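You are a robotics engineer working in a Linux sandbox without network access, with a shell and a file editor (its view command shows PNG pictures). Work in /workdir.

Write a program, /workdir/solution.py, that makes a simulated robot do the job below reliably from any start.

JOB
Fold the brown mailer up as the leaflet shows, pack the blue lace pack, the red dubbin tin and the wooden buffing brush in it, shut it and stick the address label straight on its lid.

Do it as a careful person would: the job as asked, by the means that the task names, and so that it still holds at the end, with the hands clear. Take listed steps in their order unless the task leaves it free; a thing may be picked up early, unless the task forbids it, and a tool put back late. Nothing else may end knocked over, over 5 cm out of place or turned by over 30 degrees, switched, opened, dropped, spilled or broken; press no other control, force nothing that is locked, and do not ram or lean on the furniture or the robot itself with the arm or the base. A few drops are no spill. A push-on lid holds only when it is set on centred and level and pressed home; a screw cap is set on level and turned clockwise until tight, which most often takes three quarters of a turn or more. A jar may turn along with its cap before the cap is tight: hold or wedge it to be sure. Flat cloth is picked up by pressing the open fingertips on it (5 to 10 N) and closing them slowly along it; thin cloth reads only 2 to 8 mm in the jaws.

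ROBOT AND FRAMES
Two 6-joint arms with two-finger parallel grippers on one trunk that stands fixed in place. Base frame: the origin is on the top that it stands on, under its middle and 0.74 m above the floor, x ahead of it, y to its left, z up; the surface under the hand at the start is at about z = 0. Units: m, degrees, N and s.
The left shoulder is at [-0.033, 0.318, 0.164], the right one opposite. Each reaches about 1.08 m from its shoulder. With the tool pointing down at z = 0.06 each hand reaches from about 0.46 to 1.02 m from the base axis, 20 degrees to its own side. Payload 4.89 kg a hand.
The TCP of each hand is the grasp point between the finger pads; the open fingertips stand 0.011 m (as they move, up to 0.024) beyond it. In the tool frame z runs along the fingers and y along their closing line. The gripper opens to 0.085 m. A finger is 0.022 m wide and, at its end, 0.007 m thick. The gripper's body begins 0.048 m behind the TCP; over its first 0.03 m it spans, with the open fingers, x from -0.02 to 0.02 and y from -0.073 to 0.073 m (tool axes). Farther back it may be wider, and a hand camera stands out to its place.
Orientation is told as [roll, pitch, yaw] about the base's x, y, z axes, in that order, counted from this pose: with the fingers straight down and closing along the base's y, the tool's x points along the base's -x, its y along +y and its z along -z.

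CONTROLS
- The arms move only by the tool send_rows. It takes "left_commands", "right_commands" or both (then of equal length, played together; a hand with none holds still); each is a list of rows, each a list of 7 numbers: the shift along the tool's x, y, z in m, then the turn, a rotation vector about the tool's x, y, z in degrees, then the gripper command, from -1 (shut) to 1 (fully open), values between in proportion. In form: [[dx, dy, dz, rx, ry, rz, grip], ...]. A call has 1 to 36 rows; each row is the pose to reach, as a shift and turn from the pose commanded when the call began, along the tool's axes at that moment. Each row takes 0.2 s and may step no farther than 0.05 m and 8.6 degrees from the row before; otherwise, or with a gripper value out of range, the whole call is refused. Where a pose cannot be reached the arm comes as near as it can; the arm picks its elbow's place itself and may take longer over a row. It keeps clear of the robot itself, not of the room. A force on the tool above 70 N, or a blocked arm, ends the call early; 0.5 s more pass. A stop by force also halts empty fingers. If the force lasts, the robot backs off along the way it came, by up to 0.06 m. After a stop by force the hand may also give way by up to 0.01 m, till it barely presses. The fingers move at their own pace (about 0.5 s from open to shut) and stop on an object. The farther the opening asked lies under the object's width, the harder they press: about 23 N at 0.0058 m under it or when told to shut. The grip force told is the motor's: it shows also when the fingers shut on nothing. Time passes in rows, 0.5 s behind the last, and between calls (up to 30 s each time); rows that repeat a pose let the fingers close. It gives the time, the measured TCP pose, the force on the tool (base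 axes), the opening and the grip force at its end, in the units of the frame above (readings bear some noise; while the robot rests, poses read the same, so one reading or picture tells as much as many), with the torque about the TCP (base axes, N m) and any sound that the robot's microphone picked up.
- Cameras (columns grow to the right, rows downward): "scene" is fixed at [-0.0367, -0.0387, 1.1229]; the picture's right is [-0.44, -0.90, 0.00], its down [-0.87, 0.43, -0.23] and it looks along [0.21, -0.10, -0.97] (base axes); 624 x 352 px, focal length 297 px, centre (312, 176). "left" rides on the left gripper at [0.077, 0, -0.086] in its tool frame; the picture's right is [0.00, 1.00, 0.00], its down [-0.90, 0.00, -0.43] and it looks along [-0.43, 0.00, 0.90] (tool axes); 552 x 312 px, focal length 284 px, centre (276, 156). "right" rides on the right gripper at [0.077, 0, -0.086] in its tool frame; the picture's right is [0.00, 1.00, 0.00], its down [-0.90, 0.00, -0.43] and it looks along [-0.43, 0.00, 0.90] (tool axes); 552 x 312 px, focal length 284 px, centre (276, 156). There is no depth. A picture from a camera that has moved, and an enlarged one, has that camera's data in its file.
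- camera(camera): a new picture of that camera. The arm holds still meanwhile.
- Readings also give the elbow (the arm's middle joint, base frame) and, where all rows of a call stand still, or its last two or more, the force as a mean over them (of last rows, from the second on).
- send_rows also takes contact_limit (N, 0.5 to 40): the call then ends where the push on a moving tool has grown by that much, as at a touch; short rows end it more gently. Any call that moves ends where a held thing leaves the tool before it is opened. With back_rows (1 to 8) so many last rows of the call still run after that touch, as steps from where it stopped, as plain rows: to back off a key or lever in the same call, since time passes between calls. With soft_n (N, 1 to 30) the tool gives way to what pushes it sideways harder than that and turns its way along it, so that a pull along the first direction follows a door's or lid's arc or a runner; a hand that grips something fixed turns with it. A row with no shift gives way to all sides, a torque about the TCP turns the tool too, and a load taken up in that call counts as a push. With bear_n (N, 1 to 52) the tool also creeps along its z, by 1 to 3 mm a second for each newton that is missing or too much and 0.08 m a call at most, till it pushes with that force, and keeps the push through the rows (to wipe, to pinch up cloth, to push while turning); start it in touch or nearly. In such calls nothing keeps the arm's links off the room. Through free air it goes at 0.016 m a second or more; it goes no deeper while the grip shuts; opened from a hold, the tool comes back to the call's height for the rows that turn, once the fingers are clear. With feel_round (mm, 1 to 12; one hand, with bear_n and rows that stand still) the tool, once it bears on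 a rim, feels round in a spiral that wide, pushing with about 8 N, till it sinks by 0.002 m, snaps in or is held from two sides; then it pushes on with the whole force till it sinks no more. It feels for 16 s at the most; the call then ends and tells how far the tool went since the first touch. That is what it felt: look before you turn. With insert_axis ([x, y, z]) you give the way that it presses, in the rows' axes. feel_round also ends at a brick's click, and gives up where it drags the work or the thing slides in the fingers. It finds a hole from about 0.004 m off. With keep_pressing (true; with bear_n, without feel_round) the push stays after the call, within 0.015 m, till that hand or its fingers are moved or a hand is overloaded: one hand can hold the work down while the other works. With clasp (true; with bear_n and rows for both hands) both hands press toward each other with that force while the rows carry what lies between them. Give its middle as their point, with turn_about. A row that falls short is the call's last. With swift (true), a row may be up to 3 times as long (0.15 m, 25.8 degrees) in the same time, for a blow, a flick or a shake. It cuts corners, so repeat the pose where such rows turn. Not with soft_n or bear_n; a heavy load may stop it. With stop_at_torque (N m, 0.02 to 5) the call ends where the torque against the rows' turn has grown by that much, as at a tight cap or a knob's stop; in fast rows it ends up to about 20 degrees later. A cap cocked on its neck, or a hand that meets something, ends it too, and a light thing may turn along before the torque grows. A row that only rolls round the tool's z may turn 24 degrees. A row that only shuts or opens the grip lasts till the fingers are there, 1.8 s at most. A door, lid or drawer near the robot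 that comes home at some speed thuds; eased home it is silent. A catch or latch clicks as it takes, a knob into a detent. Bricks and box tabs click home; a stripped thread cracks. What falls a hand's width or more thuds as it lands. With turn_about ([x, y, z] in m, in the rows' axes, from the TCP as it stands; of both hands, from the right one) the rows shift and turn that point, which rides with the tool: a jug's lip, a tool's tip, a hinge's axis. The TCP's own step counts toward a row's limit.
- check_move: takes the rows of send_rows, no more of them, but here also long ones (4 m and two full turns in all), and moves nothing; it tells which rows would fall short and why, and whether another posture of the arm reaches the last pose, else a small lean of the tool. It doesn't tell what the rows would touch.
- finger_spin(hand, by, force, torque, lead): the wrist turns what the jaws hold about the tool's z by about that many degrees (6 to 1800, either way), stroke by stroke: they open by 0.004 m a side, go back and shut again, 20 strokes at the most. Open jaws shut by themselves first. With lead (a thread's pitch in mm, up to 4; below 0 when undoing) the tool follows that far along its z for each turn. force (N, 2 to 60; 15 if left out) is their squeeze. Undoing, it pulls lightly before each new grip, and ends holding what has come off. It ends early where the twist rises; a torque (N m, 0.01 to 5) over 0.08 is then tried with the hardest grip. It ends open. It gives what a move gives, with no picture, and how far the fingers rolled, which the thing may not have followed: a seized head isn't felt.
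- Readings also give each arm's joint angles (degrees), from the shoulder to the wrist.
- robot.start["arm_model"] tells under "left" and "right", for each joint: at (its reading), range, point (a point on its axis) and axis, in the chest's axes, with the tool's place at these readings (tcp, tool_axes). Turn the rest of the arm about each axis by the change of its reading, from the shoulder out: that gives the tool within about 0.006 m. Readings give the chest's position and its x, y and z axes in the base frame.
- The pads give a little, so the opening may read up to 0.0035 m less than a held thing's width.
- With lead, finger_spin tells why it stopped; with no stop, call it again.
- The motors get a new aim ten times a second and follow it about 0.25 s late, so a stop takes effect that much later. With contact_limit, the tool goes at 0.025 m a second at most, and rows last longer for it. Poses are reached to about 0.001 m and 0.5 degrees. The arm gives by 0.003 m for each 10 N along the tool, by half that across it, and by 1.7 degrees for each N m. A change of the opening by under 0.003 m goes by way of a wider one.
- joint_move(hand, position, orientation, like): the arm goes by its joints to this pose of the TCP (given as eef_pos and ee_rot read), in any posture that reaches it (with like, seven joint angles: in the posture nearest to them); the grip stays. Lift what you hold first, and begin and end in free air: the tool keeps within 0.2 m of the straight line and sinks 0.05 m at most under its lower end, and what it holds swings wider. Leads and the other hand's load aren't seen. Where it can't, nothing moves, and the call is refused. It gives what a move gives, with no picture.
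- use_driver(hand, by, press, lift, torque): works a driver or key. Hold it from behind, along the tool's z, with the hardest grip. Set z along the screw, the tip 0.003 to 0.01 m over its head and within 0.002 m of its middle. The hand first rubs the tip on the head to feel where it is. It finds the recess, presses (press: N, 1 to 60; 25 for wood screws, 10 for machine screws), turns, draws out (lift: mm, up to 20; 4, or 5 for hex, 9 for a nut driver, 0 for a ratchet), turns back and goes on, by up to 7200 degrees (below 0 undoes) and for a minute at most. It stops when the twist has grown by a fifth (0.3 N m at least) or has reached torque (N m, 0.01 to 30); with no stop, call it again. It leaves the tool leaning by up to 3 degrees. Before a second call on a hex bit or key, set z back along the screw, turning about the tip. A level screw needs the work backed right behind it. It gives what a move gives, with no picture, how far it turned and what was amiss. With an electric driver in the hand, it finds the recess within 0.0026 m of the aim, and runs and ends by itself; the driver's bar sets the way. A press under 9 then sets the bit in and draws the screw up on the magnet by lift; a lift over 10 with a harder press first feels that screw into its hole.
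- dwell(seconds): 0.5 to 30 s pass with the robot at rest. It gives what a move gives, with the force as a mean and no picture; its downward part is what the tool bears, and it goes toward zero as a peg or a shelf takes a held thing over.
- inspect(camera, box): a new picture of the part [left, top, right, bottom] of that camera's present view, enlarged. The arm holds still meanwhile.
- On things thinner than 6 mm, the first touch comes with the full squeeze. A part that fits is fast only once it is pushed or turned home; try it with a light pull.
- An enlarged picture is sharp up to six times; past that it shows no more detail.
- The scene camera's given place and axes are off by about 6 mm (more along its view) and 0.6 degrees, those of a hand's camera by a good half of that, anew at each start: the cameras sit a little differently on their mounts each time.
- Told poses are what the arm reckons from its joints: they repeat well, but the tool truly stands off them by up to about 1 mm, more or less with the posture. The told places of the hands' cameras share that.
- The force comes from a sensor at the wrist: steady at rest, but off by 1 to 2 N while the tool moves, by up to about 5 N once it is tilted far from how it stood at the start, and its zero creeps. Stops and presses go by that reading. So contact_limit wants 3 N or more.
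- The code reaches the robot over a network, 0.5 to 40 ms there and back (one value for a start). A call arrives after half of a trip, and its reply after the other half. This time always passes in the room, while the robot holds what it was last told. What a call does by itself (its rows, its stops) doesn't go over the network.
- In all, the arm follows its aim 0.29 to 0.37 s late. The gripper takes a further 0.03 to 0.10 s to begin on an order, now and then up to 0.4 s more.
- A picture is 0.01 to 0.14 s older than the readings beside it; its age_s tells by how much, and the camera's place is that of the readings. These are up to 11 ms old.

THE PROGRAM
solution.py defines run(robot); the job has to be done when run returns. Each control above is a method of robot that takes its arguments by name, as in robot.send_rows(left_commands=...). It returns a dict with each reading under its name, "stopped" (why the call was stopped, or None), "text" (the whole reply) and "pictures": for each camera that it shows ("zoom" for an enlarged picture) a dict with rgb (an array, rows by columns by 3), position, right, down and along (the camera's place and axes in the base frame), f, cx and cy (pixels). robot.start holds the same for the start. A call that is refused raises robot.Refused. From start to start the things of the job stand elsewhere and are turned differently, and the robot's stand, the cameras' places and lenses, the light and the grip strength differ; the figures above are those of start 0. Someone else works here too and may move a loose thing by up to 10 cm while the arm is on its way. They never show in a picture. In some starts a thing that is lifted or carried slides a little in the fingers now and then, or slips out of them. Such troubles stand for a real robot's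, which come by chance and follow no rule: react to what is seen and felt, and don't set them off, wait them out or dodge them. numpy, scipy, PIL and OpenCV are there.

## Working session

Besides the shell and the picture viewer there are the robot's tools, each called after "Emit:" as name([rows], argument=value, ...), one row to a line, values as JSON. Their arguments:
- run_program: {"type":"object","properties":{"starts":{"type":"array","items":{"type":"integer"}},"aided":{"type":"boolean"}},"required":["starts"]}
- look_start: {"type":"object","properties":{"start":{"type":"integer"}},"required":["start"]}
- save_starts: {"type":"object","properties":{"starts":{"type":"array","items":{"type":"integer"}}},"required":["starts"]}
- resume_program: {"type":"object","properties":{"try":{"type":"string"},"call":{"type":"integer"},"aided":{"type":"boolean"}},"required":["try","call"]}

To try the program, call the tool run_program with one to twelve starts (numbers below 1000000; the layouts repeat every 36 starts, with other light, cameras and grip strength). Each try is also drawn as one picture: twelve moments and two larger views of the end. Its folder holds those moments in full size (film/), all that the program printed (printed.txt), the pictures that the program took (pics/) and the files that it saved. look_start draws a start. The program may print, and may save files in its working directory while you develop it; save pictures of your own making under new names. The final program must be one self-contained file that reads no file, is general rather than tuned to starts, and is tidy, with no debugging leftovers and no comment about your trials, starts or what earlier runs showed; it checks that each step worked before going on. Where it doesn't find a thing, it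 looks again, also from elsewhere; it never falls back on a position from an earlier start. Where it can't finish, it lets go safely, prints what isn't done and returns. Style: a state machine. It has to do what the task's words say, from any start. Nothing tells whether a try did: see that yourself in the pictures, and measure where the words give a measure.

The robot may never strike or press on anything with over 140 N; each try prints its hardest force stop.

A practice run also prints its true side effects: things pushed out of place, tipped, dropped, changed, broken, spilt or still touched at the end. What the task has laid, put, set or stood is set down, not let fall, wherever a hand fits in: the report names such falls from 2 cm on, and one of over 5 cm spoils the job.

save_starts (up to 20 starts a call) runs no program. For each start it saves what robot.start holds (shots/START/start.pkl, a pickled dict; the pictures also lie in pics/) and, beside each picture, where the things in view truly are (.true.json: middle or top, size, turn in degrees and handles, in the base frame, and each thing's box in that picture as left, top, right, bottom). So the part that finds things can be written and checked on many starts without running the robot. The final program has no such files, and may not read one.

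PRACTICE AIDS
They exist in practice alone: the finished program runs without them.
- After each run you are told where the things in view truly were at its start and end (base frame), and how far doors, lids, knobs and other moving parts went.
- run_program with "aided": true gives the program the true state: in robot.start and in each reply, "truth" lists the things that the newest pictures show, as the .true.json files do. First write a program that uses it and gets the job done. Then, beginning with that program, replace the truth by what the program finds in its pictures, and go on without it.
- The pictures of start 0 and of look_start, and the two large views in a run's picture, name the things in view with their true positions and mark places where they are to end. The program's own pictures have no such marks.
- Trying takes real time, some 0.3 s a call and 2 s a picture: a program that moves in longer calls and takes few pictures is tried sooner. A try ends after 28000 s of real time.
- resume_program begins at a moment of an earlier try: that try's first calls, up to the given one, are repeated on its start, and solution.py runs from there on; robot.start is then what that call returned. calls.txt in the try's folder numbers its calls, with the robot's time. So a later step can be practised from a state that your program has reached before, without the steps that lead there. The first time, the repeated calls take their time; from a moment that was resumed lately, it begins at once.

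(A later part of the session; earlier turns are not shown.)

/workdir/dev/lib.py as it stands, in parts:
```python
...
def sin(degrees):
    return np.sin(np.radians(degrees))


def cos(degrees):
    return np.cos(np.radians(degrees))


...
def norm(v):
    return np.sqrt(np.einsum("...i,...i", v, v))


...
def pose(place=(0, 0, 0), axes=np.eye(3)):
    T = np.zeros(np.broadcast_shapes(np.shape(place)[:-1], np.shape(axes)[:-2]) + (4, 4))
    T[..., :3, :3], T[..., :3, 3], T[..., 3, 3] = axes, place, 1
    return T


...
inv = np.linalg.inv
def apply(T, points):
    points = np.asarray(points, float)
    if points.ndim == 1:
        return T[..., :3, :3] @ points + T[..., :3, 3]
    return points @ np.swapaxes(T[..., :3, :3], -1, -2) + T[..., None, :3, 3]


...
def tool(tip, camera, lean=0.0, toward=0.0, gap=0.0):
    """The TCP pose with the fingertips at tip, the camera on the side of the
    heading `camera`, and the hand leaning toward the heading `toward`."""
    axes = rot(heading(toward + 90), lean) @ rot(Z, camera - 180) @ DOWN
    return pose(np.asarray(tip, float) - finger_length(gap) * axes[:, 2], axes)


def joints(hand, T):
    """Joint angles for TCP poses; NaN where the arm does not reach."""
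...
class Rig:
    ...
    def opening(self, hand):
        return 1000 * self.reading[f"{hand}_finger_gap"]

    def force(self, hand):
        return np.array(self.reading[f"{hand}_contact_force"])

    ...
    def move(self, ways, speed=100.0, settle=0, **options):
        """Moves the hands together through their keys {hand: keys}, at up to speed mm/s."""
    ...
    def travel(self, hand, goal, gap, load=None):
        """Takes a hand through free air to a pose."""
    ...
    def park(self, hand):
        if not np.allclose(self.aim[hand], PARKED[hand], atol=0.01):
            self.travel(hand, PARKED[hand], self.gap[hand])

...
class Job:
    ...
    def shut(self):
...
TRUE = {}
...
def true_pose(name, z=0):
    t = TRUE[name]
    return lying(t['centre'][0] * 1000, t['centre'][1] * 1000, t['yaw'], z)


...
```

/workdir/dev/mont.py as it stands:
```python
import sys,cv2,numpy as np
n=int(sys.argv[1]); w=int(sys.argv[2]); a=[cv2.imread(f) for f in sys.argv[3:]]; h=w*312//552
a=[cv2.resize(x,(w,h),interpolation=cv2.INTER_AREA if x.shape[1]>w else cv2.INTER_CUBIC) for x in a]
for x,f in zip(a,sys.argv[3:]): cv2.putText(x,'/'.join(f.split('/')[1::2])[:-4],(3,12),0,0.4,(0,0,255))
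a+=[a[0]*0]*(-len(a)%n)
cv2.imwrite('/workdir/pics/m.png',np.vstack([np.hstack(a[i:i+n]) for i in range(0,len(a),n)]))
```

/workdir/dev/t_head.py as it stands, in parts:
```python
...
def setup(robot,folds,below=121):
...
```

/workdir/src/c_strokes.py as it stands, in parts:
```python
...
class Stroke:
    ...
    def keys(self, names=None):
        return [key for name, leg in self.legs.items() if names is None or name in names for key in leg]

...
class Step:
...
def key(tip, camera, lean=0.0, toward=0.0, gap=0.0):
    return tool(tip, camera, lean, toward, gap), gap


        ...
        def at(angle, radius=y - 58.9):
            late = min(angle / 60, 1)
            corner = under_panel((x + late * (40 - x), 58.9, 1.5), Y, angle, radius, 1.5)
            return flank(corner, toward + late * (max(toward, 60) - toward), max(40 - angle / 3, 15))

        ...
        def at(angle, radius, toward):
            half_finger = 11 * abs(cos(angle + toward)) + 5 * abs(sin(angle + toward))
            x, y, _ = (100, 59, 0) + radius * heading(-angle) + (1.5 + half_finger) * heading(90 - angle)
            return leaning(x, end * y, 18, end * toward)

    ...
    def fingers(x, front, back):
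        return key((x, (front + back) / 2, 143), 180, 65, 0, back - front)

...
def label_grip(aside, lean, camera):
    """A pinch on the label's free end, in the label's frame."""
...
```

```bash
cd /workdir && cat src/d_plan.py src/e_rig.py
```

```text
# --------------------------------------------------------------------------
# Planning
# --------------------------------------------------------------------------

TIGHT, ROOMY = 6.0, 30.0  # the least clearance taken, and one beyond which more is no better
MAST = [Box(np.eye(4), (-48, -48, 0), (48, 48, 70)), Box(np.eye(4), (-95, -32, 65), (85, 32, 118)),
        Box(pose((0, 0, 100), rot(Y, -9.6)), (-22, -22, 0), (22, 22, 1000))]
CEILING = 720.0


class Room:
    """What is known of the things on the table."""

    def __init__(self):
        self.mailer, self.folds = None, {}
        self.blocks = {}  # name: Box
        self.table = [-np.inf, np.inf]  # x of its edges

    def arm_gap(self, balls, ignore=()):
        """An arm's distance from itself, the table and all that stands on it but the mailer."""
        boxes = MAST + [box for name, box in self.blocks.items() if name not in ignore]
        heights, radii = balls[..., LINKS, 2], ARM_RADII[LINKS]
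        gap = np.minimum(own_gap(balls), box_gap(boxes, balls[..., MOVING, :], ARM_RADII[MOVING]))
        gap = np.minimum(gap, np.minimum(heights - radii, CEILING - heights - radii).min(-1))
        return np.nan_to_num(gap, nan=-np.inf)

    def travel_gap(self, hand, q, gap, other, load=None):
        """The clearance of an arm on its way, with a load (balls in the tool's frame, radius)."""
        T, balls = arm_shape(hand, q, gap)
        boxes = [] if self.mailer is None else mailer_boxes(self.mailer, [self.folds])
        moving, radii = balls[..., MOVING, :], ARM_RADII[MOVING]
        clear = np.minimum(self.arm_gap(balls), arms_gap(balls, other))
        clear = np.minimum(clear, np.minimum(box_gap(boxes, moving, radii), (moving[..., 2] - radii).min(-1)))
        if load is not None:
            held, radii = np.float32(apply(T, load[0])), np.full(len(load[0]), load[1])
            boxes += MAST + list(self.blocks.values())
            for each in (box_gap(boxes, held, radii), ball_gap(held, radii, other, ARM_RADII),
                         ball_gap(held, radii, balls[..., :19, :], ARM_RADII[:19]), (held[..., 2] - radii).min(-1)):
                clear = np.minimum(clear, each)
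        return clear

    def on_table(self, frames, points, margin):
        x = apply(frames, points)[..., 0]
        return ((x > self.table[0] + margin) & (x < self.table[1] - margin)).all(-1)

    def mailer_gap(self, frames, folds):
        """For the mailer at each of these frames: its clearance, and how much of
        it lies flat in the slit under the robot's feet."""
        rim = mailer_rim(folds)
        points = np.float32(apply(frames, rim))
        feet = np.minimum(np.hypot(points[..., 0] - SHOULDER[0], np.abs(points[..., 1]) + SHOULDER[1]) - 70,
                          np.min([box.distance(points) for box in MAST], 0))
        gap = box_gap(self.blocks.values(), points, 0)
        raised = rim[:, 2] > 2 * CARD
        if raised.any():
            gap = np.minimum(gap, feet[..., raised].min(-1))
        steady = self.on_table(frames, rim.mean(0)[None], 45) & self.on_table(frames, np.zeros((1, 3)), 15)
        return np.where(steady, gap, -np.inf), (feet <= 5).mean(-1)


def stroke_balls(room, hand, frames, keys, boxes=(), ignore=()):
    """An arm's balls along keys, given in each of these frames, and its least clearance.
    The blocks `boxes`, given in the same frame as the keys, count for all but the gripper."""
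    q = joints(hand, frames[:, None] @ np.array([T for T, _ in keys]))
    reached = np.isfinite(q).all((1, 2)) & (np.abs(np.diff(q, axis=1)) < 100).all((1, 2))
    balls = np.zeros(q.shape[:2] + (len(ARM_RADII), 3), np.float32)
    clear = np.full(len(frames), -np.inf)
    if reached.any():
        balls[reached] = arm_shape(hand, q[reached], np.array([gap for _, gap in keys]))[1]
        local = np.float32(apply(inv(frames[reached])[:, None], balls[reached][..., LINKS, :]))
        clear[reached] = np.minimum(room.arm_gap(balls[reached], ignore),
                                    box_gap(boxes, local, ARM_RADII[LINKS])).min(1)
    return balls, clear


def thinned(keys):
    """The keys that differ enough from the one before to be worth checking."""
    kept = keys[:1]
    for T, gap in keys[1:]:
        if norm(apply(T, [(0, 0, 0), (80, 0, -HAND)]) - apply(kept[-1][0], [(0, 0, 0), (80, 0, -HAND)])).max() > 25:
            kept.append((T, gap))
    return kept + keys[-1:]


def cramp(clear, least):
    """The cost of a small clearance, in mm of dragging."""
    return np.where(clear >= least, 12 * np.maximum(ROOMY - np.maximum(clear, least), 0), np.inf)


def standing_boxes(shapes):
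    return [box for box in mailer_boxes(np.eye(4), shapes) if box.corners()[:, 2].max() > 30]


def rate_step(room, steps, frames, least):
    """For the mailer at each frame: the cost of the best way among these steps,
    and that way as (working hand, {job: stroke})."""
    best, ways = np.full(len(frames), np.inf), [None] * len(frames)
    for step in steps:
        boxes, before = standing_boxes(step.shapes.values()), standing_boxes([room.folds])
        moments = {moment: standing_boxes([folds]) for moment, folds in step.shapes.items()}
        gaps, buried = zip(*(room.mailer_gap(frames, folds) for folds in step.shapes.values()))
        place_cost = cramp(np.min(gaps, 0), least) / 2 + 1500 * np.max(buried, 0)
        for hand, work in itertools.product(HANDS, step.work):
            cost = np.where(room.on_table(frames, work.bears, 8), place_cost + work.cost, np.inf)
            index = np.flatnonzero(cost < best)
            balls, clear = stroke_balls(room, hand, frames[index], thinned(work.keys()), before)
            for (leg, k), then in moments.items():
                fits = clear >= least
                at_key = stroke_balls(room, hand, frames[index[fits]], [work.legs[leg][k]], then)[1]
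                clear[fits] = np.minimum(clear[fits], at_key)
            if not step.helps:
                clear = np.minimum(clear, arms_gap(balls, parked_balls(OTHER[hand])).min(1))
            cost = cost[index] + cramp(clear, least)
            promising = cost < best[index]
            index, cost, balls = index[promising], cost[promising], balls[promising]
            if not len(index):
                continue
            picks = {}
            for job, (strokes, during) in step.helps.items():
                near = balls if during is None else stroke_balls(room, hand, frames[index], work.keys(during))[0]
                costs = []
                for stroke in strokes:
                    held, clear = stroke_balls(room, OTHER[hand], frames[index], stroke.keys()[:-1],
                                               boxes if during is None else before)
                    fits = (clear >= least) & room.on_table(frames[index], stroke.bears, 20)
                    clear[~fits] = -np.inf
                    for k in range(int(during is None), held.shape[1] - 1):
                        clear[fits] = np.minimum(clear[fits], arms_gap(near[fits], held[fits, k, None]).min(1))
                    costs.append(cramp(clear, least) + stroke.cost)
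                picks[job] = [strokes[k] for k in np.argmin(costs, 0)]
                cost = cost + np.min(costs, 0)
            for k in np.flatnonzero(cost < best[index]):
                best[index[k]] = cost[k]
                ways[index[k]] = (hand, {"work": work, **{job: picks[job][k] for job in picks}})
    return best, ways


def parked_balls(hand):
    return arm_shape(hand, joints(hand, PARKED[hand]), OPEN)[1]


def in_parts(function, frames, size=1500):
    return np.concatenate([function(frames[k:k + size]) for k in range(0, len(frames), size)], -1)


class DragMap:
    """Where the mailer can be dragged from where it lies, with which grips, at what cost."""

    CELL = np.array([20.0, 20.0, 12.0])
    WEIGHT = np.array([1.0, 1.0, 2.5])
    NEW_GRIP = 200.0

    def __init__(self, room, strokes):
        self.room, self.grips = room, list(itertools.product(HANDS, strokes))
        self.boxes = standing_boxes([room.folds])
        here = spot_of(room.mailer)
        low, high = np.minimum(here[:2], (100, -450)) - 60, np.maximum(here[:2], (480, 450)) + 60
        first = np.append(np.floor((low - here[:2]) / self.CELL[:2]), 0).astype(int)
        shape = (*np.ceil((high - low) / self.CELL[:2]).astype(int) + 1, round(360 / self.CELL[2]))
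        cells = np.indices(shape).reshape(3, -1).T
        spots = here + (cells + first) * self.CELL
        gap, buried = in_parts(lambda f: np.array(room.mailer_gap(f, room.folds)), lying(*spots.T))
        start = np.ravel_multi_index(-first, shape)
        self.least = float(np.clip(gap[start] - 1, 0, 14))
        free = gap >= self.least
        free[start] = True
        start, cells, self.spots = free[:start].sum(), cells[free], spots[free]
        toll = (1 + 6 * buried + np.clip(ROOMY - gap, 0, ROOMY) / 10)[free]
        held = np.array([in_parts(lambda f: self.grip_fits(grip, f), lying(*self.spots.T)) for grip in self.grips])

        # Layer 0 of the graph is the mailer let go of; each grip has a layer above it.
        count = len(cells)
        number = np.full(np.add(shape, (1, 1, 0)), -1)
        number[tuple(cells.T)] = np.arange(count)
        layer, cell = np.nonzero(held)
        edges = [(cell, (layer + 1) * count + cell, np.full(len(cell), self.NEW_GRIP / 2))]
        for move in list(itertools.product((-1, 0, 1), repeat=3))[:13]:
            beside = number[tuple(((cells + move) % number.shape).T)]
            layer, cell = np.nonzero(held & held[:, beside] & (beside >= 0))
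            length = norm(move * self.CELL * self.WEIGHT) * (toll[cell] + toll[beside[cell]]) / 2
            edges.append(((layer + 1) * count + cell, (layer + 1) * count + beside[cell], length))
        a, b, length = map(np.concatenate, zip(*edges))
        graph = sparse.csr_matrix((length, (a, b)), ((len(self.grips) + 1) * count,) * 2)
        cost, self.before = dijkstra(graph, False, start, True)
        self.cost = cost[:count]

    def grip_fits(self, grip, frames):
        hand, stroke = grip
        balls, clear = stroke_balls(self.room, hand, frames, stroke.legs["come"], self.boxes)
        fits = (clear > 12) & self.room.on_table(frames, stroke.bears, 35)
        fits[fits] = arms_gap(balls[fits], parked_balls(OTHER[hand])).min(1) > 12
        return fits

    def hauls(self, goal):
        """The way to a cell as a list of (hand, stroke, frames of the mailer)."""
        nodes = [goal]
        while self.before[nodes[-1]] >= 0:
            nodes.append(self.before[nodes[-1]])
        hauls = []
        for layer, group in itertools.groupby(nodes[::-1], lambda node: node // len(self.spots)):
            if layer:
                spots = self.spots[np.array(list(group)) % len(self.spots)]
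                spots[:, 2] = np.unwrap(spots[:, 2], period=360)
                spots[1:-1] = (spots[:-2] + 2 * spots[1:-1] + spots[2:]) / 4
                hauls.append((*self.grips[layer - 1], lying(*spots.T)))
        return hauls


def plan_step(room, steps, grips, content=250.0):
    """Returns the hauls that bring the mailer to where one of the steps can be done,
    and the way to do it there. It stays where it is if that costs under `content`."""
    cost, ways = rate_step(room, steps, room.mailer[None], TIGHT)
    best, goal, way = cost[0], None, ways[0]
    if best < content:
        return [], way
    drags = DragMap(room, grips)
    order = np.argsort(drags.cost)[1:np.isfinite(drags.cost).sum()]
    for k in range(0, len(order), 200):
        cells = order[k:k + 200]
        if drags.cost[cells[0]] / 2 >= best:
            break
        cost, ways = rate_step(room, steps, lying(*drags.spots[cells].T), TIGHT + 4)
        cost += drags.cost[cells] / 2
        if cost.min() < best:
            best, goal, way = cost.min(), cells[cost.argmin()], ways[cost.argmin()]
    if way is None:
        raise Trouble("there is no room for the hands")
    return ([] if goal is None else drags.hauls(goal)), way


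def joint_line(a, b):
    return np.linspace(a, b, int((np.abs(b - a) / (2, 2, 2, 4, 4, 7)).max()) + 2)


def find_route(gap_at, start, goal):
    """Joint angles from start to goal that keep clear, by two trees grown toward each other."""
    ends = np.array([start, goal])
    end_gaps = gap_at(ends)
    scale = np.array([1, 1, 1, 0.6, 0.6, 0.25])

    def clear_part(a, b):
        line = joint_line(a, b)
        wanted = np.minimum((end_gaps - 2 + 0.5 * norm((line[:, None] - ends) * scale)).min(1), 22)
        return line[:np.argmin(np.append(gap_at(line) >= wanted, False))]

    def joined(a, b):
        return len(clear_part(a, b)) == len(joint_line(a, b))

    def grow(tree, target):
        branch = min(tree, key=lambda each: norm((each[-1] - target) * scale))
        part = clear_part(branch[-1], target)
        if len(part) > 1:
            tree.append(branch + [part[-1]])
        return len(part) > 1

    chance = np.random.default_rng(0)
    trees = [[start]], [[goal]]
    for attempt in range(1500):
        if joined(trees[0][-1][-1], trees[1][-1][-1]):
            break
        spread = min(10 + attempt / 2, 50) * chance.normal(size=6)
        target = np.clip(start + chance.uniform() * (goal - start) + spread - (0, 10, 5, 0, 0, 0), *JOINT_RANGE.T)
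        if grow(trees[attempt % 2], target):
            grow(trees[1 - attempt % 2], trees[attempt % 2][-1][-1])
    else:
        raise Trouble("the arm finds no clear way")
    corners = trees[0][-1] + trees[1][-1][::-1]
    route = np.vstack([joint_line(a, b) for a, b in zip(corners, corners[1:])])
    for _ in range(60 * (len(corners) > 2)):
        i, j = np.sort(chance.integers(len(route), size=2))
        if joined(route[i], route[j]):
            route = np.vstack([route[:i], joint_line(route[i], route[j]), route[j + 1:]])
    return route


# --------------------------------------------------------------------------
# Moving the hands
# --------------------------------------------------------------------------

GIVE = 0.3  # mm that the arm yields for each newton along the tool


class Rig:
    """The robot, moved through keys (pose, finger gap) in the base frame."""

    def __init__(self, robot, room):
        self.robot, self.room, self.reading = robot, room, robot.start
        self.aim = {hand: self.at(hand) for hand in HANDS}
        self.gap = {hand: min(self.opening(hand), OPEN) for hand in HANDS}
        self.heard = ""

    def at(self, hand):
        axes = Rotation.from_euler("xyz", self.reading[f"{hand}_ee_rot"], degrees=True).as_matrix() @ DOWN
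        return pose(1000 * np.array(self.reading[f"{hand}_eef_pos"]), axes)

    def opening(self, hand):
        return 1000 * self.reading[f"{hand}_finger_gap"]

    def force(self, hand):
        return np.array(self.reading[f"{hand}_contact_force"])

    def balls(self, hand):
        return arm_shape(hand, joints(hand, self.aim[hand]), self.gap[hand])[1]

    def send(self, rows, **options):
        """Plays rows {hand: keys}. Returns whether an asked-for touch ended them."""
        done = 0
        while done < max(map(len, rows.values())):
            commands = {f"{hand}_commands": self.commands(hand, keys[done:done + 36]) for hand, keys in rows.items()}
            self.reading = self.robot.send_rows(**commands, **options)
            self.heard += self.reading.get("heard", "")
            stopped = self.reading["stopped"] or next(
                (text for name, text in self.reading.items() if "out of reach" in name), None)
            if not stopped:
                done += 36
                continue
            idle = {hand: [(self.aim[hand], self.gap[hand])] for hand in HANDS if hand not in rows}
            self.aim.update({hand: self.at(hand) for hand in HANDS})
            if "as was asked" in stopped:
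                return True
            if "left the tool" not in stopped:
                raise Trouble(f"the arm stopped: {stopped}")
            # Card that springs off the fingers ends a call too: go on from there.
            if any(norm(keys[0][0][:3, 3] - self.aim[hand][:3, 3]) > 2 for hand, keys in idle.items()):
                self.move(idle, 60)
            done += int(re.search(r"\d+|$", stopped)[0] or 36) - 1
            rest = {hand: keys[min(done, len(keys) - 1):] for hand, keys in rows.items()}
            self.gap.update({hand: keys[0][1] for hand, keys in rest.items()})
            return self.move(rest, 245, **options)
        return False

    def commands(self, hand, keys):
        start, rows = self.aim[hand], []
        for T, gap in keys:
            if abs(gap - self.gap[hand]) > 3.2 or gap == 0:
                self.gap[hand] = gap
            row = (*(inv(start) @ T)[:3, 3] / 1000, *turn_between(start, T), 2 * self.gap[hand] / OPEN - 1)
            rows.append([float(value) for value in row])
            self.aim[hand] = T
        return rows

    def move(self, ways, speed=100.0, settle=0, **options):
        """Moves the hands together through their keys {hand: keys}, at up to speed mm/s."""
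        rows = {hand: [(self.aim[hand], self.gap[hand])] for hand in ways}
        for keys in zip(*ways.values()):
            pairs = [(rows[hand][-1], end) for hand, end in zip(ways, keys)]
            need = max(max(norm(B[:3, 3] - A[:3, 3]) / (0.2 * speed), norm(turn_between(A, B)) / 8.2)
                       for (A, _), (B, _) in pairs)
            count = max(1, int(np.ceil(need - 1e-6)))
            for hand, ((A, a), (B, b)) in zip(ways, pairs):
                rows[hand] += [(blend(A, B, u), a + u * (b - a)) for u in np.arange(1, count + 1) / count]
        return self.send({hand: keys[1:] + keys[-1:] * settle for hand, keys in rows.items()}, **options)

    def nudge(self, hand, shift, speed=30.0, **options):
        return self.move({hand: [(shifted(self.aim[hand], shift), self.gap[hand])]}, speed, **options)

    def fingers(self, hand, gap):
        self.move({hand: [(self.aim[hand], gap)]}, settle=1)

    def dwell(self, seconds):
        self.reading = self.robot.dwell(seconds=seconds)

    def travel(self, hand, goal, gap, load=None):
        """Takes a hand through free air to a pose."""
        other, wider = self.balls(OTHER[hand]), max(gap, self.gap[hand])
        start, end = joints(hand, self.aim[hand]), joints(hand, goal)
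        if np.isnan([start, end]).any():
            raise Trouble("a pose is out of reach")
        route = find_route(lambda q: self.room.travel_gap(hand, q, wider, other, load), start, end)
        poses = arm_shape(hand, route, gap)[0]
        kept = [0]
        for k in range(1, len(poses) - 1):
            A, B = poses[kept[-1]], poses[k + 1]
            if norm(B[:3, 3] - A[:3, 3]) > 96 or norm(turn_between(A, B)) > 16.4 or \
                    np.abs(route[k + 1] - route[kept[-1]])[:5].max() > 14:
                kept.append(k)
        self.move({hand: [(poses[k], gap) for k in kept[1:]] + [(goal, gap)]}, 240)

    def park(self, hand):
        if not np.allclose(self.aim[hand], PARKED[hand], atol=0.01):
            self.travel(hand, PARKED[hand], self.gap[hand])

    def press(self, hand, on, force):
        """Presses the fingertips down with about this force on what is expected at the key `on`."""
        free = self.force(hand)[2]
        self.move({hand: [(shifted(on[0], -GIVE * force * Z), on[1])]}, 30, settle=1)
        for _ in range(3):
            missing = force - (self.force(hand)[2] - free)
            if abs(missing) < 1.5 + 0.15 * force:
                return
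            self.nudge(hand, -GIVE * missing * Z, settle=1)
        raise Trouble("the fingers do not bear where they should")
```

```bash
cd /workdir && cat src/g_job.py dev/aid.py dev/t_head.py dev/build.sh dev/fake.py dev/layouts.py dev/ed.py; ls runs/052_start1 runs/052_start1/pics; tail -40 runs/052_start1/printed.txt
```

```text
# --------------------------------------------------------------------------
# The job
# --------------------------------------------------------------------------

class Job:
    def __init__(self, robot):
        self.room = Room()
        self.rig = Rig(robot, self.room)
        self.eyes = Eyes(self.rig, self.room)

    def placed(self, keys):
        return [(self.room.mailer @ T, gap) for T, gap in keys]

    def play(self, hand, keys, speed=80.0, **options):
        return self.rig.move({hand: self.placed(keys)}, speed, **options)

    def arrive(self, hand, stroke, load=None):
        self.rig.travel(hand, *self.placed(stroke.legs["come"])[0], load)

    def take_hold(self, hand, stroke, force=25.0):
        self.arrive(hand, stroke)
        self.play(hand, stroke.legs["come"][1:])
        if "on" in stroke.legs:
            self.rig.press(hand, self.placed(stroke.legs["on"])[0], force)
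        else:
            self.rig.fingers(hand, 0)

    def let_go(self, hand, stroke):
        if "on" not in stroke.legs:
            self.rig.fingers(hand, stroke.legs["leave"][0][1])
        self.play(hand, stroke.legs["leave"], 150)

    def grips(self):
        folds = self.room.folds
        strokes = []
        if "front wall" in folds:
            strokes += front_pinches((-60, 60))
        spots = [(222 * s, 0, 0) for side, s in SIDES.items() if f"{side} outer wall" not in folds]
        spots += [(0, y, 90) for name, y in (("front wall", -95), ("back wall", 285)) if name not in folds]
        if "back wall" not in folds:
            spots.append((0, 97, 90))
        return strokes + [stroke for spot in spots for stroke in presses(*spot, above=45)]

    def drag(self, hand, stroke, frames):
        self.rig.park(OTHER[hand])
        self.take_hold(hand, stroke, 12)
        held = inv(frames[0]) @ self.rig.aim[hand]
        self.rig.move({hand: [(frame @ held, self.rig.gap[hand]) for frame in frames[1:]]}, 90)
        self.room.mailer = frames[-1] @ inv(frames[0]) @ self.room.mailer
        self.let_go(hand, stroke)

    def prepare(self, steps):
        """Brings the mailer to where one of the steps can be done; returns the way to do it."""
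        for attempt in range(4):
            self.eyes.find_mailer()
            hauls, way = plan_step(self.room, steps, self.grips(), 1e9 if attempt else 500)
            if not hauls:
                return way
            for haul in hauls:
                self.drag(*haul)
        raise Trouble("the mailer does not come to where there is room")

    def front_wall(self):
        rig = self.rig
        hand, way = self.prepare([front_wall_step(self.room.folds)])
        legs = way["work"].legs
        rig.park(hand)
        self.take_hold(OTHER[hand], way["hold"], 30)
        self.eyes.find_mailer()
        self.arrive(hand, way["work"])
        self.play(hand, legs["come"][1:])
        on = self.placed(legs["on"])[0]
        rig.press(hand, on, 5)
        level = (rig.at(hand)[2, 3] - on[0][2, 3]) * Z
        for name, speed in (("lift", 12), ("fold", 50), ("leave", 100)):
            rig.move({hand: [(shifted(T, level), gap) for T, gap in self.placed(legs[name])]}, speed)
            if name == "fold":
                rig.dwell(4)
        self.room.folds["front wall"] = 81
        rig.park(hand)
        self.let_go(OTHER[hand], way["hold"])

    def back_wall(self):
        rig = self.rig
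        hand, way = self.prepare([back_wall_step(self.room.folds, s) for s in (1, -1)])
        legs, helper = way["work"].legs, OTHER[hand]
        rig.park(hand)
        self.take_hold(helper, way["tip"])
        self.arrive(hand, way["work"])
        self.play(helper, way["tip"].legs["tip"], 30)
        self.play(hand, legs["come"][1:] + legs["rest"])
        self.play(helper, way["tip"].legs["shut"], 30)
        self.let_go(helper, way["tip"])
        self.take_hold(helper, way["floor"])
        self.play(hand, legs["lift"], 125)
        self.play(hand, legs["ease"], 150)
        self.let_go(helper, way["floor"])
        self.room.folds["back wall"] = 45
        self.take_hold(helper, way["flap"])
        self.play(hand, legs["fold"], 120)
        rig.dwell(4)
        self.play(hand, legs["leave"], 150)
        self.room.folds["back wall"] = 81
        rig.park(hand)
        self.let_go(helper, way["flap"])

    def side(self, side):
        rig = self.rig
        hand, way = self.prepare([side_step(self.room.folds, side)])
        legs, helper = way["work"].legs, OTHER[hand]
        rig.park(hand)
        self.take_hold(helper, way["tip"])
        self.arrive(hand, way["work"])
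        self.play(hand, legs["ears"], 125)
        self.play(hand, legs["stand"], 120)
        self.play(hand, legs["beside"], 150)
        self.play(helper, way["tip"].legs["tip"], 30)
        self.play(hand, legs["under"], 125)
        self.play(helper, way["tip"].legs["shut"], 30)
        self.play(hand, legs["lift"], 125)
        self.play(hand, legs["roll"], 40, settle=2)
        self.play(hand, legs["sink"], 40)
        self.latch(hand, way["work"])
        self.room.folds.update({f"{side} {name}": 90 for name in SIDE_PANELS})
        rig.park(hand)
        self.let_go(helper, way["tip"])

    def latch(self, hand, stroke):
        """The fingers bring the tabs over their slots, and the palm presses them home."""
        rig = self.rig
        rig.heard = ""
        astride = self.placed(stroke.legs["leave"])[0][0]
        for gap in (8.0, 7.0, 6.0):
            rig.fingers(hand, gap)
            rig.nudge(hand, -22 * Z, 20, settle=6)
            rig.move({hand: [(rig.at(hand), gap)]})
            rig.fingers(hand, 14)
            rig.move({hand: [(astride, 14)]})
            if "click" in rig.heard:
                break
        rig.fingers(hand, 35)
        self.play(hand, stroke.legs["leave"], 150)
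        if "click" not in rig.heard:
            raise Trouble("the tabs did not click")

    def wing(self, side):
        rig = self.rig
        hand, way = self.prepare([wing_step(self.room.folds, side)])
        legs, helper = way["work"].legs, OTHER[hand]
        rig.park(hand)
        self.take_hold(helper, way["hold"])
        self.arrive(hand, way["work"])
        self.play(hand, legs["fold"], 70)
        rig.dwell(4)
        self.play(hand, legs["leave"], 100)
        self.room.folds[f"{side} lid wing"] = 90
        rig.park(hand)
        self.let_go(helper, way["hold"])

    def shut(self):
        rig = self.rig
        hand, way = self.prepare(shut_step(self.room.folds))
        legs, helper = way["work"].legs, OTHER[hand]
        rig.park(hand)
        self.take_hold(helper, way["hold"])
        self.arrive(hand, way["work"])
        self.play(hand, legs["take"], 120)
        rig.fingers(hand, 0)
        self.play(hand, legs["crease"], 40)
        rig.dwell(2)
        self.play(hand, legs["ease"], 60)
        rig.fingers(hand, 30)
        for name, speed in (("over", 120), ("guide", 45), ("close", 40)):
            self.play(hand, legs[name], speed)
        rig.dwell(4)
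        self.play(hand, legs["leave"], 100)
        self.room.folds.update({"lid": 90, "tuck flap": 90})
        rig.park(hand)
        self.let_go(helper, way["hold"])


# ---- development only
import time
np.set_printoptions(precision=1, suppress=True, linewidth=200)
TRUE = {}
SHORT = lambda n: ''.join(w[0] for w in n.split())


class Spy:
    """Passes calls on, and keeps the truth."""
    def __init__(self, robot):
        self.robot, self.start, self.Refused, self.calls, self.log = robot, robot.start, robot.Refused, 0, None
        self.note(robot.start)

    def note(self, r):
        self.fresh = {t['name'].replace('brown mailer ', ''): t for t in (r.get('truth') or [])}
        TRUE.update(self.fresh)
        return r

    def __getattr__(self, name):
        def call(**kw):
            r = self.note(getattr(self.robot, name)(**kw)); self.calls += 1
            if self.log and name == 'send_rows': self.log(r, [h for h in HANDS if h + '_commands' in kw])
            return r
        return call


def true_pose(name, z=0):
    t = TRUE[name]
    return lying(t['centre'][0] * 1000, t['centre'][1] * 1000, t['yaw'], z)


def fill_room(room):
    if 'label feeder' in TRUE:
        room.blocks['feeder'] = Box(true_pose('label feeder'), (-60, -52, 0), (60, 59, 75))
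        room.blocks['label'] = Box(true_pose('label feeder'), (-50, -83, 68), (50, 9, 76))
    if 'mailer leaflet' in TRUE:
        room.blocks['leaflet'] = Box(true_pose('mailer leaflet') @ pose((0, -96, 0), rot(X, -25)), (-210, 0, -80), (210, 170, 297))
    if 'goods board' in TRUE:
        room.blocks['board'] = Box(true_pose('goods board'), (-70, -135, 0), (70, 135, 29))


class TrueEyes:
    def __init__(self, rig, room):
        self.rig, self.room = rig, room
        fill_room(room)

    def find_mailer(self, *a, **k):
        self.room.mailer = true_pose('brown mailer')


def watch(job, spy):
    last = {}
    def log(r, hands, tag=''):
        old, job.rig.reading = job.rig.reading, r
        M = job.room.mailer
        import sys
        f = sys._getframe(); names = []
        while f: names.append(f.f_code.co_name); f = f.f_back
        if 'travel' in names: hands = []
        s = ' STOP' if r['stopped'] else ''
        if len(hands) == 1 and norm(job.rig.force(OTHER[hands[0]]) - last.get('F', 0)) > 4:
            last['F'] = job.rig.force(OTHER[hands[0]]); s += ' oF%s' % str((last['F'] @ M[:3, :3]).round().astype(int).tolist()).replace(' ', '')
        for h in hands:
            tip = apply(inv(M) @ job.rig.at(h), (0, 0, finger_length(job.rig.opening(h))))
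            s += ' %s%s F%s g%.0f' % (h[0], str(tip.round().astype(int).tolist()).replace(' ', ''), str((job.rig.force(h) @ M[:3, :3]).round().astype(int).tolist()).replace(' ', ''), job.rig.opening(h))
        for n, t in sorted(spy.fresh.items()):
            if 'now' in t and abs(t['now'] - last.get(n, 0)) > 1.5:
                s += ' %s=%.0f' % (SHORT(n), t['now']); last[n] = t['now']
        if 'brown mailer' in spy.fresh:
            e = np.append(spot_of(inv(M) @ true_pose('brown mailer')), TRUE['brown mailer']['tilt'])
            if np.abs(e - last.get('M', 0)).max() > 1.2: s += ' dM%s' % str(e.round().astype(int).tolist()).replace(' ', ''); last['M'] = e
        if 0: s += ' Z ' + ' '.join('%s%.0f' % (SHORT(n), 1000 * t['centre'][2]) for n, t in spy.fresh.items() if n in PANELS and 'ear' not in n)
        for k in r:
            if 'sound' in k or 'hear' in k: s += ' SOUND %s %s' % (k, r[k])
        if s: print('#%d t%.0f%s' % (spy.calls, r['clock'], s))
        job.rig.reading = old
    spy.log = log


def keywise(rig, below=61):
    """Plays slow moves key by key, so that each is logged."""
    move = rig.move
    def each(ways, speed=100.0, **kw):
        if speed >= below or not rig.keywise: return move(ways, speed, **kw)
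        for keys in zip(*ways.values()):
            if move({h: [k] for h, k in zip(ways, keys)}, speed, **kw): return True
    rig.move, rig.keywise = each, True
Eyes=TrueEyes
def setup(robot,folds,below=121):
    spy=Spy(robot); TRUE.setdefault('mailer leaflet',dict(centre=[-0.275,0.3],yaw=90))
    TRUE.setdefault('label feeder',dict(centre=[0.184,-0.106],yaw=124)); TRUE.setdefault('goods board',dict(centre=[0.188,0.709],yaw=-106))
    j=Job(spy); j.room.table=[-395,395]; j.eyes.find_mailer(); watch(j,spy); keywise(j.rig,below)
    j.room.folds.update(folds); j.rig.keywise=False
    prep=j.prepare
    def p(s):
        j.rig.keywise=False; w=prep(s); j.rig.keywise=True; print('at',spot_of(j.room.mailer)); return w
    j.prepare=p
    return j,spy
def zoom(j,spy,h,p,w=50):
    c=spy.camera(camera=h)['pictures'][h]; d=apply(j.room.mailer,p)/1000-np.array(c['position']); z=d@c['along']
    u,v=c['cx']+c['f']*(d@c['right'])/z,c['cy']+c['f']*(d@c['down'])/z
    u=np.clip(u,w,552-w); v=np.clip(v,.56*w,312-.56*w)
    spy.inspect(camera=h,box=[int(u-w),int(v-.56*w),int(u+w),int(v+.56*w)])
#!/bin/bash
# build.sh            -> clean solution.py ; build.sh - < test.py -> with dev aids and the test's run()
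cd /workdir; cat src/*.py dev/aid.py > dev/lib.py
if [ $# -eq 0 ]; then cat src/*.py > solution.py; else cat dev/lib.py "$@" > solution.py; fi
import sys,pickle,time
import lib
from lib import *
from layouts import layout
class Fake:
    Refused=ValueError
    def __init__(s,n): s.start=pickle.load(open('/workdir/shots/%d/start.pkl'%n,'rb')); s.t=0
class FRig(Rig):
    def at(s,h): return s.aim[h] if hasattr(s,'aim') else Rig.at(s,h)
    def send(s,rows,**o):
        s.robot.t+=0.5+0.2*max(map(len,rows.values()))
        for h,k in rows.items(): s.aim[h],s.gap[h]=k[-1]
    def press(s,h,on,f): s.move({h:[on]})
    def force(s,h): s.f=getattr(s,'f',0)+2; return -s.f*s.room.mailer[:3,1]
class FEyes(TrueEyes):
    def find_mailer(s,*a,**k):
        if s.room.mailer is None: TrueEyes.find_mailer(s)
lib.Rig,lib.Eyes=FRig,FEyes
def one(n):
    T,edge=layout(n); TRUE.clear(); TRUE.update(T); R=Fake(n); j=Job(R); j.room.table=edge; out='%d:'%n; t0=time.time()
    drag=j.drag
    def d(h,s,f):
        nonlocal out; drag(h,s,f); out+=' %s>%s'%(h[0],str(spot_of(j.room.mailer).round().astype(int).tolist()).replace(' ',''))
    j.drag=d
    for name,*a in STEPS:
        try: getattr(j,name)(*a); out+=' '+name[0].upper()
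        except Trouble as e: out+=' FAIL %s %s %s'%(name,a,e); break
    return out+' sim %.0f cpu %.0f'%(R.t,time.time()-t0)
STEPS=[('front_wall',),('back_wall',)]+[x for s in SIDES for x in (('ear',s,'front'),('ear',s,'back'),('side',s))]
if __name__=='__main__':
    from multiprocessing import Pool
    for o in Pool(2).imap(one,[int(a) for a in sys.argv[1:]] or range(36)): print(o,flush=True)
import json,glob
# (feeder, leaflet, board) read off the pictures where the saved truth lacks them; table edges
FEED={4:(75,175,-100),8:(86,-151,88),10:(140,165,-82),13:(140,130,-95),14:(150,-90,100),18:(110,175,-70),19:(110,165,-65),21:(160,200,-85),22:(140,165,-92),24:(125,60,-92),25:(125,175,-70),28:(130,185,-80),30:(115,200,-118),32:(85,-150,92),34:(130,215,-65),35:(110,-150,85)}
BOARD={11:(190,190,15),18:(330,-640,-40)}
EDGE={1:395,2:420,3:385,5:385,7:410,8:350,9:410,11:400,12:400,14:400,15:390,16:385,17:385,20:390,29:430,31:390,32:395,33:380,35:380}
def layout(s):
    T={}
    for f in glob.glob('/workdir/shots/%d/pics/*.true.json'%s):
        for v in json.load(open(f)).values():
            if isinstance(v,list):
                for t in v: T[t['name'].replace('brown mailer ','')]=t
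    def put(n,v): T.setdefault(n,dict(centre=[v[0]/1000,v[1]/1000,0],yaw=v[2]))
    if s in FEED: put('label feeder',FEED[s])
    if s in BOARD: put('goods board',BOARD[s])
    if s in EDGE: put('mailer leaflet',(EDGE[s]-670,-250 if s==11 else 300,90))
    return T,([EDGE[s]-790,EDGE[s]] if s in EDGE else [-100,660])
def sub(f,a,b):
    f='/workdir/'+f; s=open(f).read(); assert s.count(a)>=1,(f,a); open(f,'w').write(s.replace(a,b))
def swap(f,start,end,new):
    f='/workdir/'+f; s=open(f).read(); i=s.index(start); j=s.index(end,i+1) if end else len(s); open(f,'w').write(s[:i]+new+s[j:])
runs/052_start1:
calls.txt
film
film.png
pics
printed.txt
solution.py

runs/052_start1/pics:
281_left.json
281_left.png
282_right.json
282_right.png
286_left.json
286_left.png
287_right.json
287_right.png
289_left.json
289_left.png
290_right.json
290_right.png
292_left.json
292_left.png
293_right.json
293_right.png
296_left.json
296_left.png
297_right.json
297_right.png
at [305. 130. -89.]
at [306. 130. -89.]
#24 t444 STOP oF[1,0,5] l[0,-14,113] F[-1,-1,4] g60 fw=90 llw=88 lwt=88 l=47 rbe=90 rfe=90 riw=98 rlw=90 row=90 rwt=81 tf=112 dM[0,3,0,0]
#25 t445 r[106,-4,78] F[0,0,27] g73 tf=115
#26 t447 STOP l[0,-21,94] F[-2,-2,2] g56 l=64 tf=111
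#27 t448 oF[-1,-3,2] r[106,-3,78] F[-1,0,26] g73
#28 t449 oF[0,0,26] l[0,-20,93] F[-2,-3,4] g54 tf=113
#29 t451 l[0,-39,69] F[-1,1,3] g82 fw=84 l=90 tf=89
#31 t456 l[0,-39,126] F[-1,0,0] g81
#32 t460 bw=91
#33 t461 STOP oF[1,0,0] r[112,-5,92] F[0,0,1] g74
#34 t461 r[135,-5,125] F[-1,0,0] g71
calls 34
#35 t468 dM[-7,2,0,0]
36 [ -0.  -76.9  14.1] [ 2.  -1.1 -0.8] g30.8 [-0. -0.  0.] 124.0 0 [0.074, 0.076] [0.1, 0.092, 0.0] 89.9 83.7
40 [ -0.1 -31.3   2.1] [ 2.1 -1.4  8.9] g0.8 [-0. -0.  2.] 124.0 0 [0.074, 0.08] [0.1, 0.092, 0.0] 89.8 83.7
43 [  0.6 -40.7  10.4] [  1.7   3.9 -14.5] g3.2 [  0.8 -11.4   8. ] 124.0 1 [0.076, 0.09] [0.1, 0.092, 0.0] 89.8 83.7
46 [  0.4 -56.4  47.1] [  1.5   3.1 -16.8] g4.8 [  0.7 -29.4  33. ] 124.0 21 [0.088, 0.127] [0.1, 0.092, 0.0] 89.8 83.7
50 [  0.3 -57.2 110.6] [ 2.2 -1.1 -0.4] g0.0 [ -25.7 -141.9    0. ] 95.0 0 [0.074, 0.076] [0.1, 0.092, 0.0] 89.6 83.7
```

```bash
cd /workdir && tail -45 runs/052_start1/solution.py; python dev/mont.py 2 552 runs/052_start1/pics/2{81_left,82_right,86_left,87_right,89_left,90_right,92_left,93_right}.png
```

```text
def keywise(rig, below=61):
    """Plays slow moves key by key, so that each is logged."""
    move = rig.move
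    def each(ways, speed=100.0, **kw):
        if speed >= below or not rig.keywise: return move(ways, speed, **kw)
        for keys in zip(*ways.values()):
            if move({h: [k] for h, k in zip(ways, keys)}, speed, **kw): return True
    rig.move, rig.keywise = each, True
Eyes=TrueEyes
def setup(robot,folds,below=121):
    spy=Spy(robot); TRUE.setdefault('mailer leaflet',dict(centre=[-0.275,0.3],yaw=90))
    TRUE.setdefault('label feeder',dict(centre=[0.184,-0.106],yaw=124)); TRUE.setdefault('goods board',dict(centre=[0.188,0.709],yaw=-106))
    j=Job(spy); j.room.table=[-395,395]; j.eyes.find_mailer(); watch(j,spy); keywise(j.rig,below)
    j.room.folds.update(folds); j.rig.keywise=False
    prep=j.prepare
    def p(s):
        j.rig.keywise=False; w=prep(s); j.rig.keywise=True; print('at',spot_of(j.room.mailer)); return w
    j.prepare=p
    return j,spy
def zoom(j,spy,h,p,w=50):
    c=spy.camera(camera=h)['pictures'][h]; d=apply(j.room.mailer,p)/1000-np.array(c['position']); z=d@c['along']
    u,v=c['cx']+c['f']*(d@c['right'])/z,c['cy']+c['f']*(d@c['down'])/z
    u=np.clip(u,w,552-w); v=np.clip(v,.56*w,312-.56*w)
    spy.inspect(camera=h,box=[int(u-w),int(v-.56*w),int(u+w),int(v+.56*w)])
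def run(robot):
    j,spy=setup(robot,{'front wall':90,'back wall':84,'left lid wing':90,**{f"{s} {n}":90 for n in SIDE_PANELS for s in SIDES}},below=1); rig=j.rig; rig.gap={'left':65,'right':60}
    rig.aim['right']=PARKED['right']; rig.aim['left']=PARKED['left']
    log=spy.log; spy.log=None
    j.wing('right')
    spy.log=lambda r,h: log(r,h) if TRUE['lid']['now']>40 else None
    j.shut()
    print('calls',spy.calls)
    L=true_pose('address label',75)
    st=label_grip(0,80,90)
    if np.isnan(joints('right',L@st.keys()[0][0])).any(): st=label_grip(0,80,-90)
    pl=lambda ks:[(L@T,g) for T,g in ks]
    rig.travel('right',*pl(st.legs['come'])[0])
    rig.travel('left',tool((230,60,190),100,25,100,80),80)
    def tell():
        t=TRUE['address label']; print(spy.calls,apply(inv(L)@rig.at('right'),(0,0,24.2)),rig.force('right')@L[:3,:3],'g%.1f'%rig.opening('right'),apply(inv(L),1000*np.array(t['centre'])),t['yaw'],t['tilt'],t['foot_top_z'],t['size'],TRUE['lid']['now'],TRUE['front wall']['now'])
        spy.camera(camera='left'); spy.camera(camera='right')
    spy.log=None
    tell()
    rig.move({'right':pl(st.legs['come'][1:])},60); rig.fingers('right',0); tell()
    for k in pl(st.legs['lift'][1:]): rig.move({'right':[k]},40); tell()
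```

View /workdir/pics/m.png

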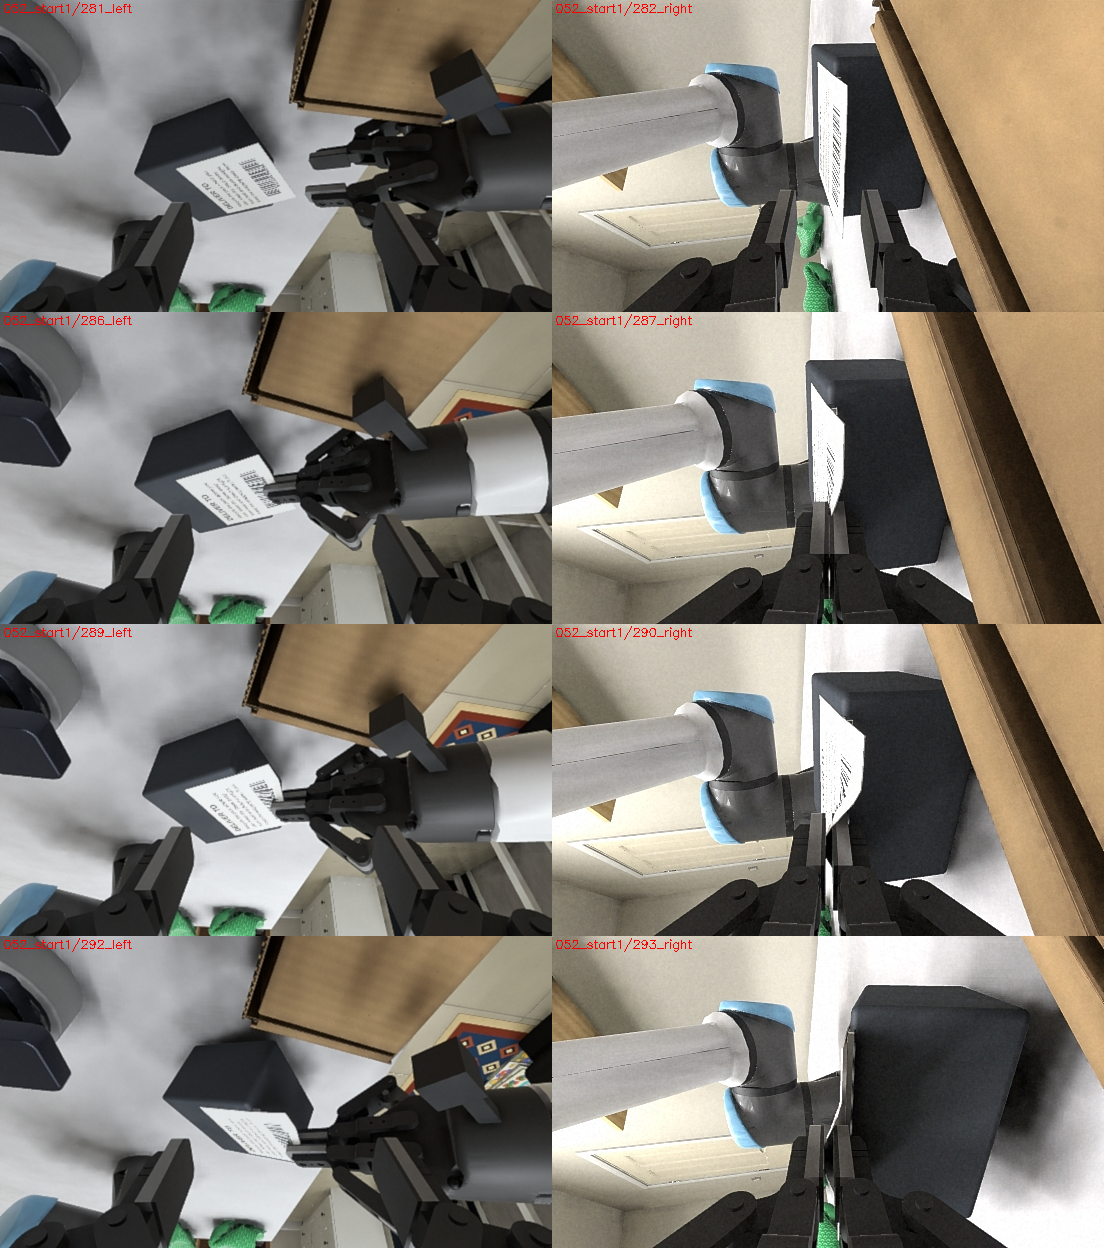

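```bash
cd /workdir
dev/build.sh dev/t_head.py - <<'EOF'
def run(robot):
    j,spy=setup(robot,{},below=1); rig=j.rig; spy.log=None
    L=true_pose('address label',75) if 'address label' in TRUE else true_pose('label feeder',75)@pose((0,-37,0))
    st=label_grip(0,80,90); cam=90
    if np.isnan(joints('right',L@st.keys()[0][0])).any(): st=label_grip(0,80,-90); cam=-90
    pl=lambda ks:[(L@T,g) for T,g in ks]
    rig.park('left')
    rig.travel('right',*pl(st.legs['come'])[0])
    rig.travel('left',tool((250,60,150),80,40,70,80),80)
    def tell(pic=True):
        t=TRUE['address label']; f=TRUE['label feeder']
        print(spy.calls,apply(inv(L)@rig.at('right'),(0,0,24.2)),rig.force('right')@L[:3,:3],'g%.1f'%rig.opening('right'),apply(inv(L),1000*np.array(t['centre'])),t['tilt'],t['foot_top_z'],'fd',apply(inv(L),1000*np.array(f['centre'])) if len(f['centre'])>2 else '',f.get('tilt'))
        if pic: spy.camera(camera='right')
    print(TRUE['address label'],TRUE['label feeder'])
    rig.move({'right':pl(st.legs['come'][1:])},60); rig.fingers('right',0); tell()
    f0=rig.force('right')
    for l,a in ((10,25),(10,45),(12,60),(20,60),(30,60),(45,60),(60,60),(80,60),(100,60)):
        k=key((0,-32+l*(1-cos(a)),l*sin(a)),270+cam,90-a,270)
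        rig.move({'right':pl([k])},30,settle=1); tell()
        if norm(rig.force('right'))>13: break
    spy.camera(camera='left')
EOF
```

```text
(no output)
```

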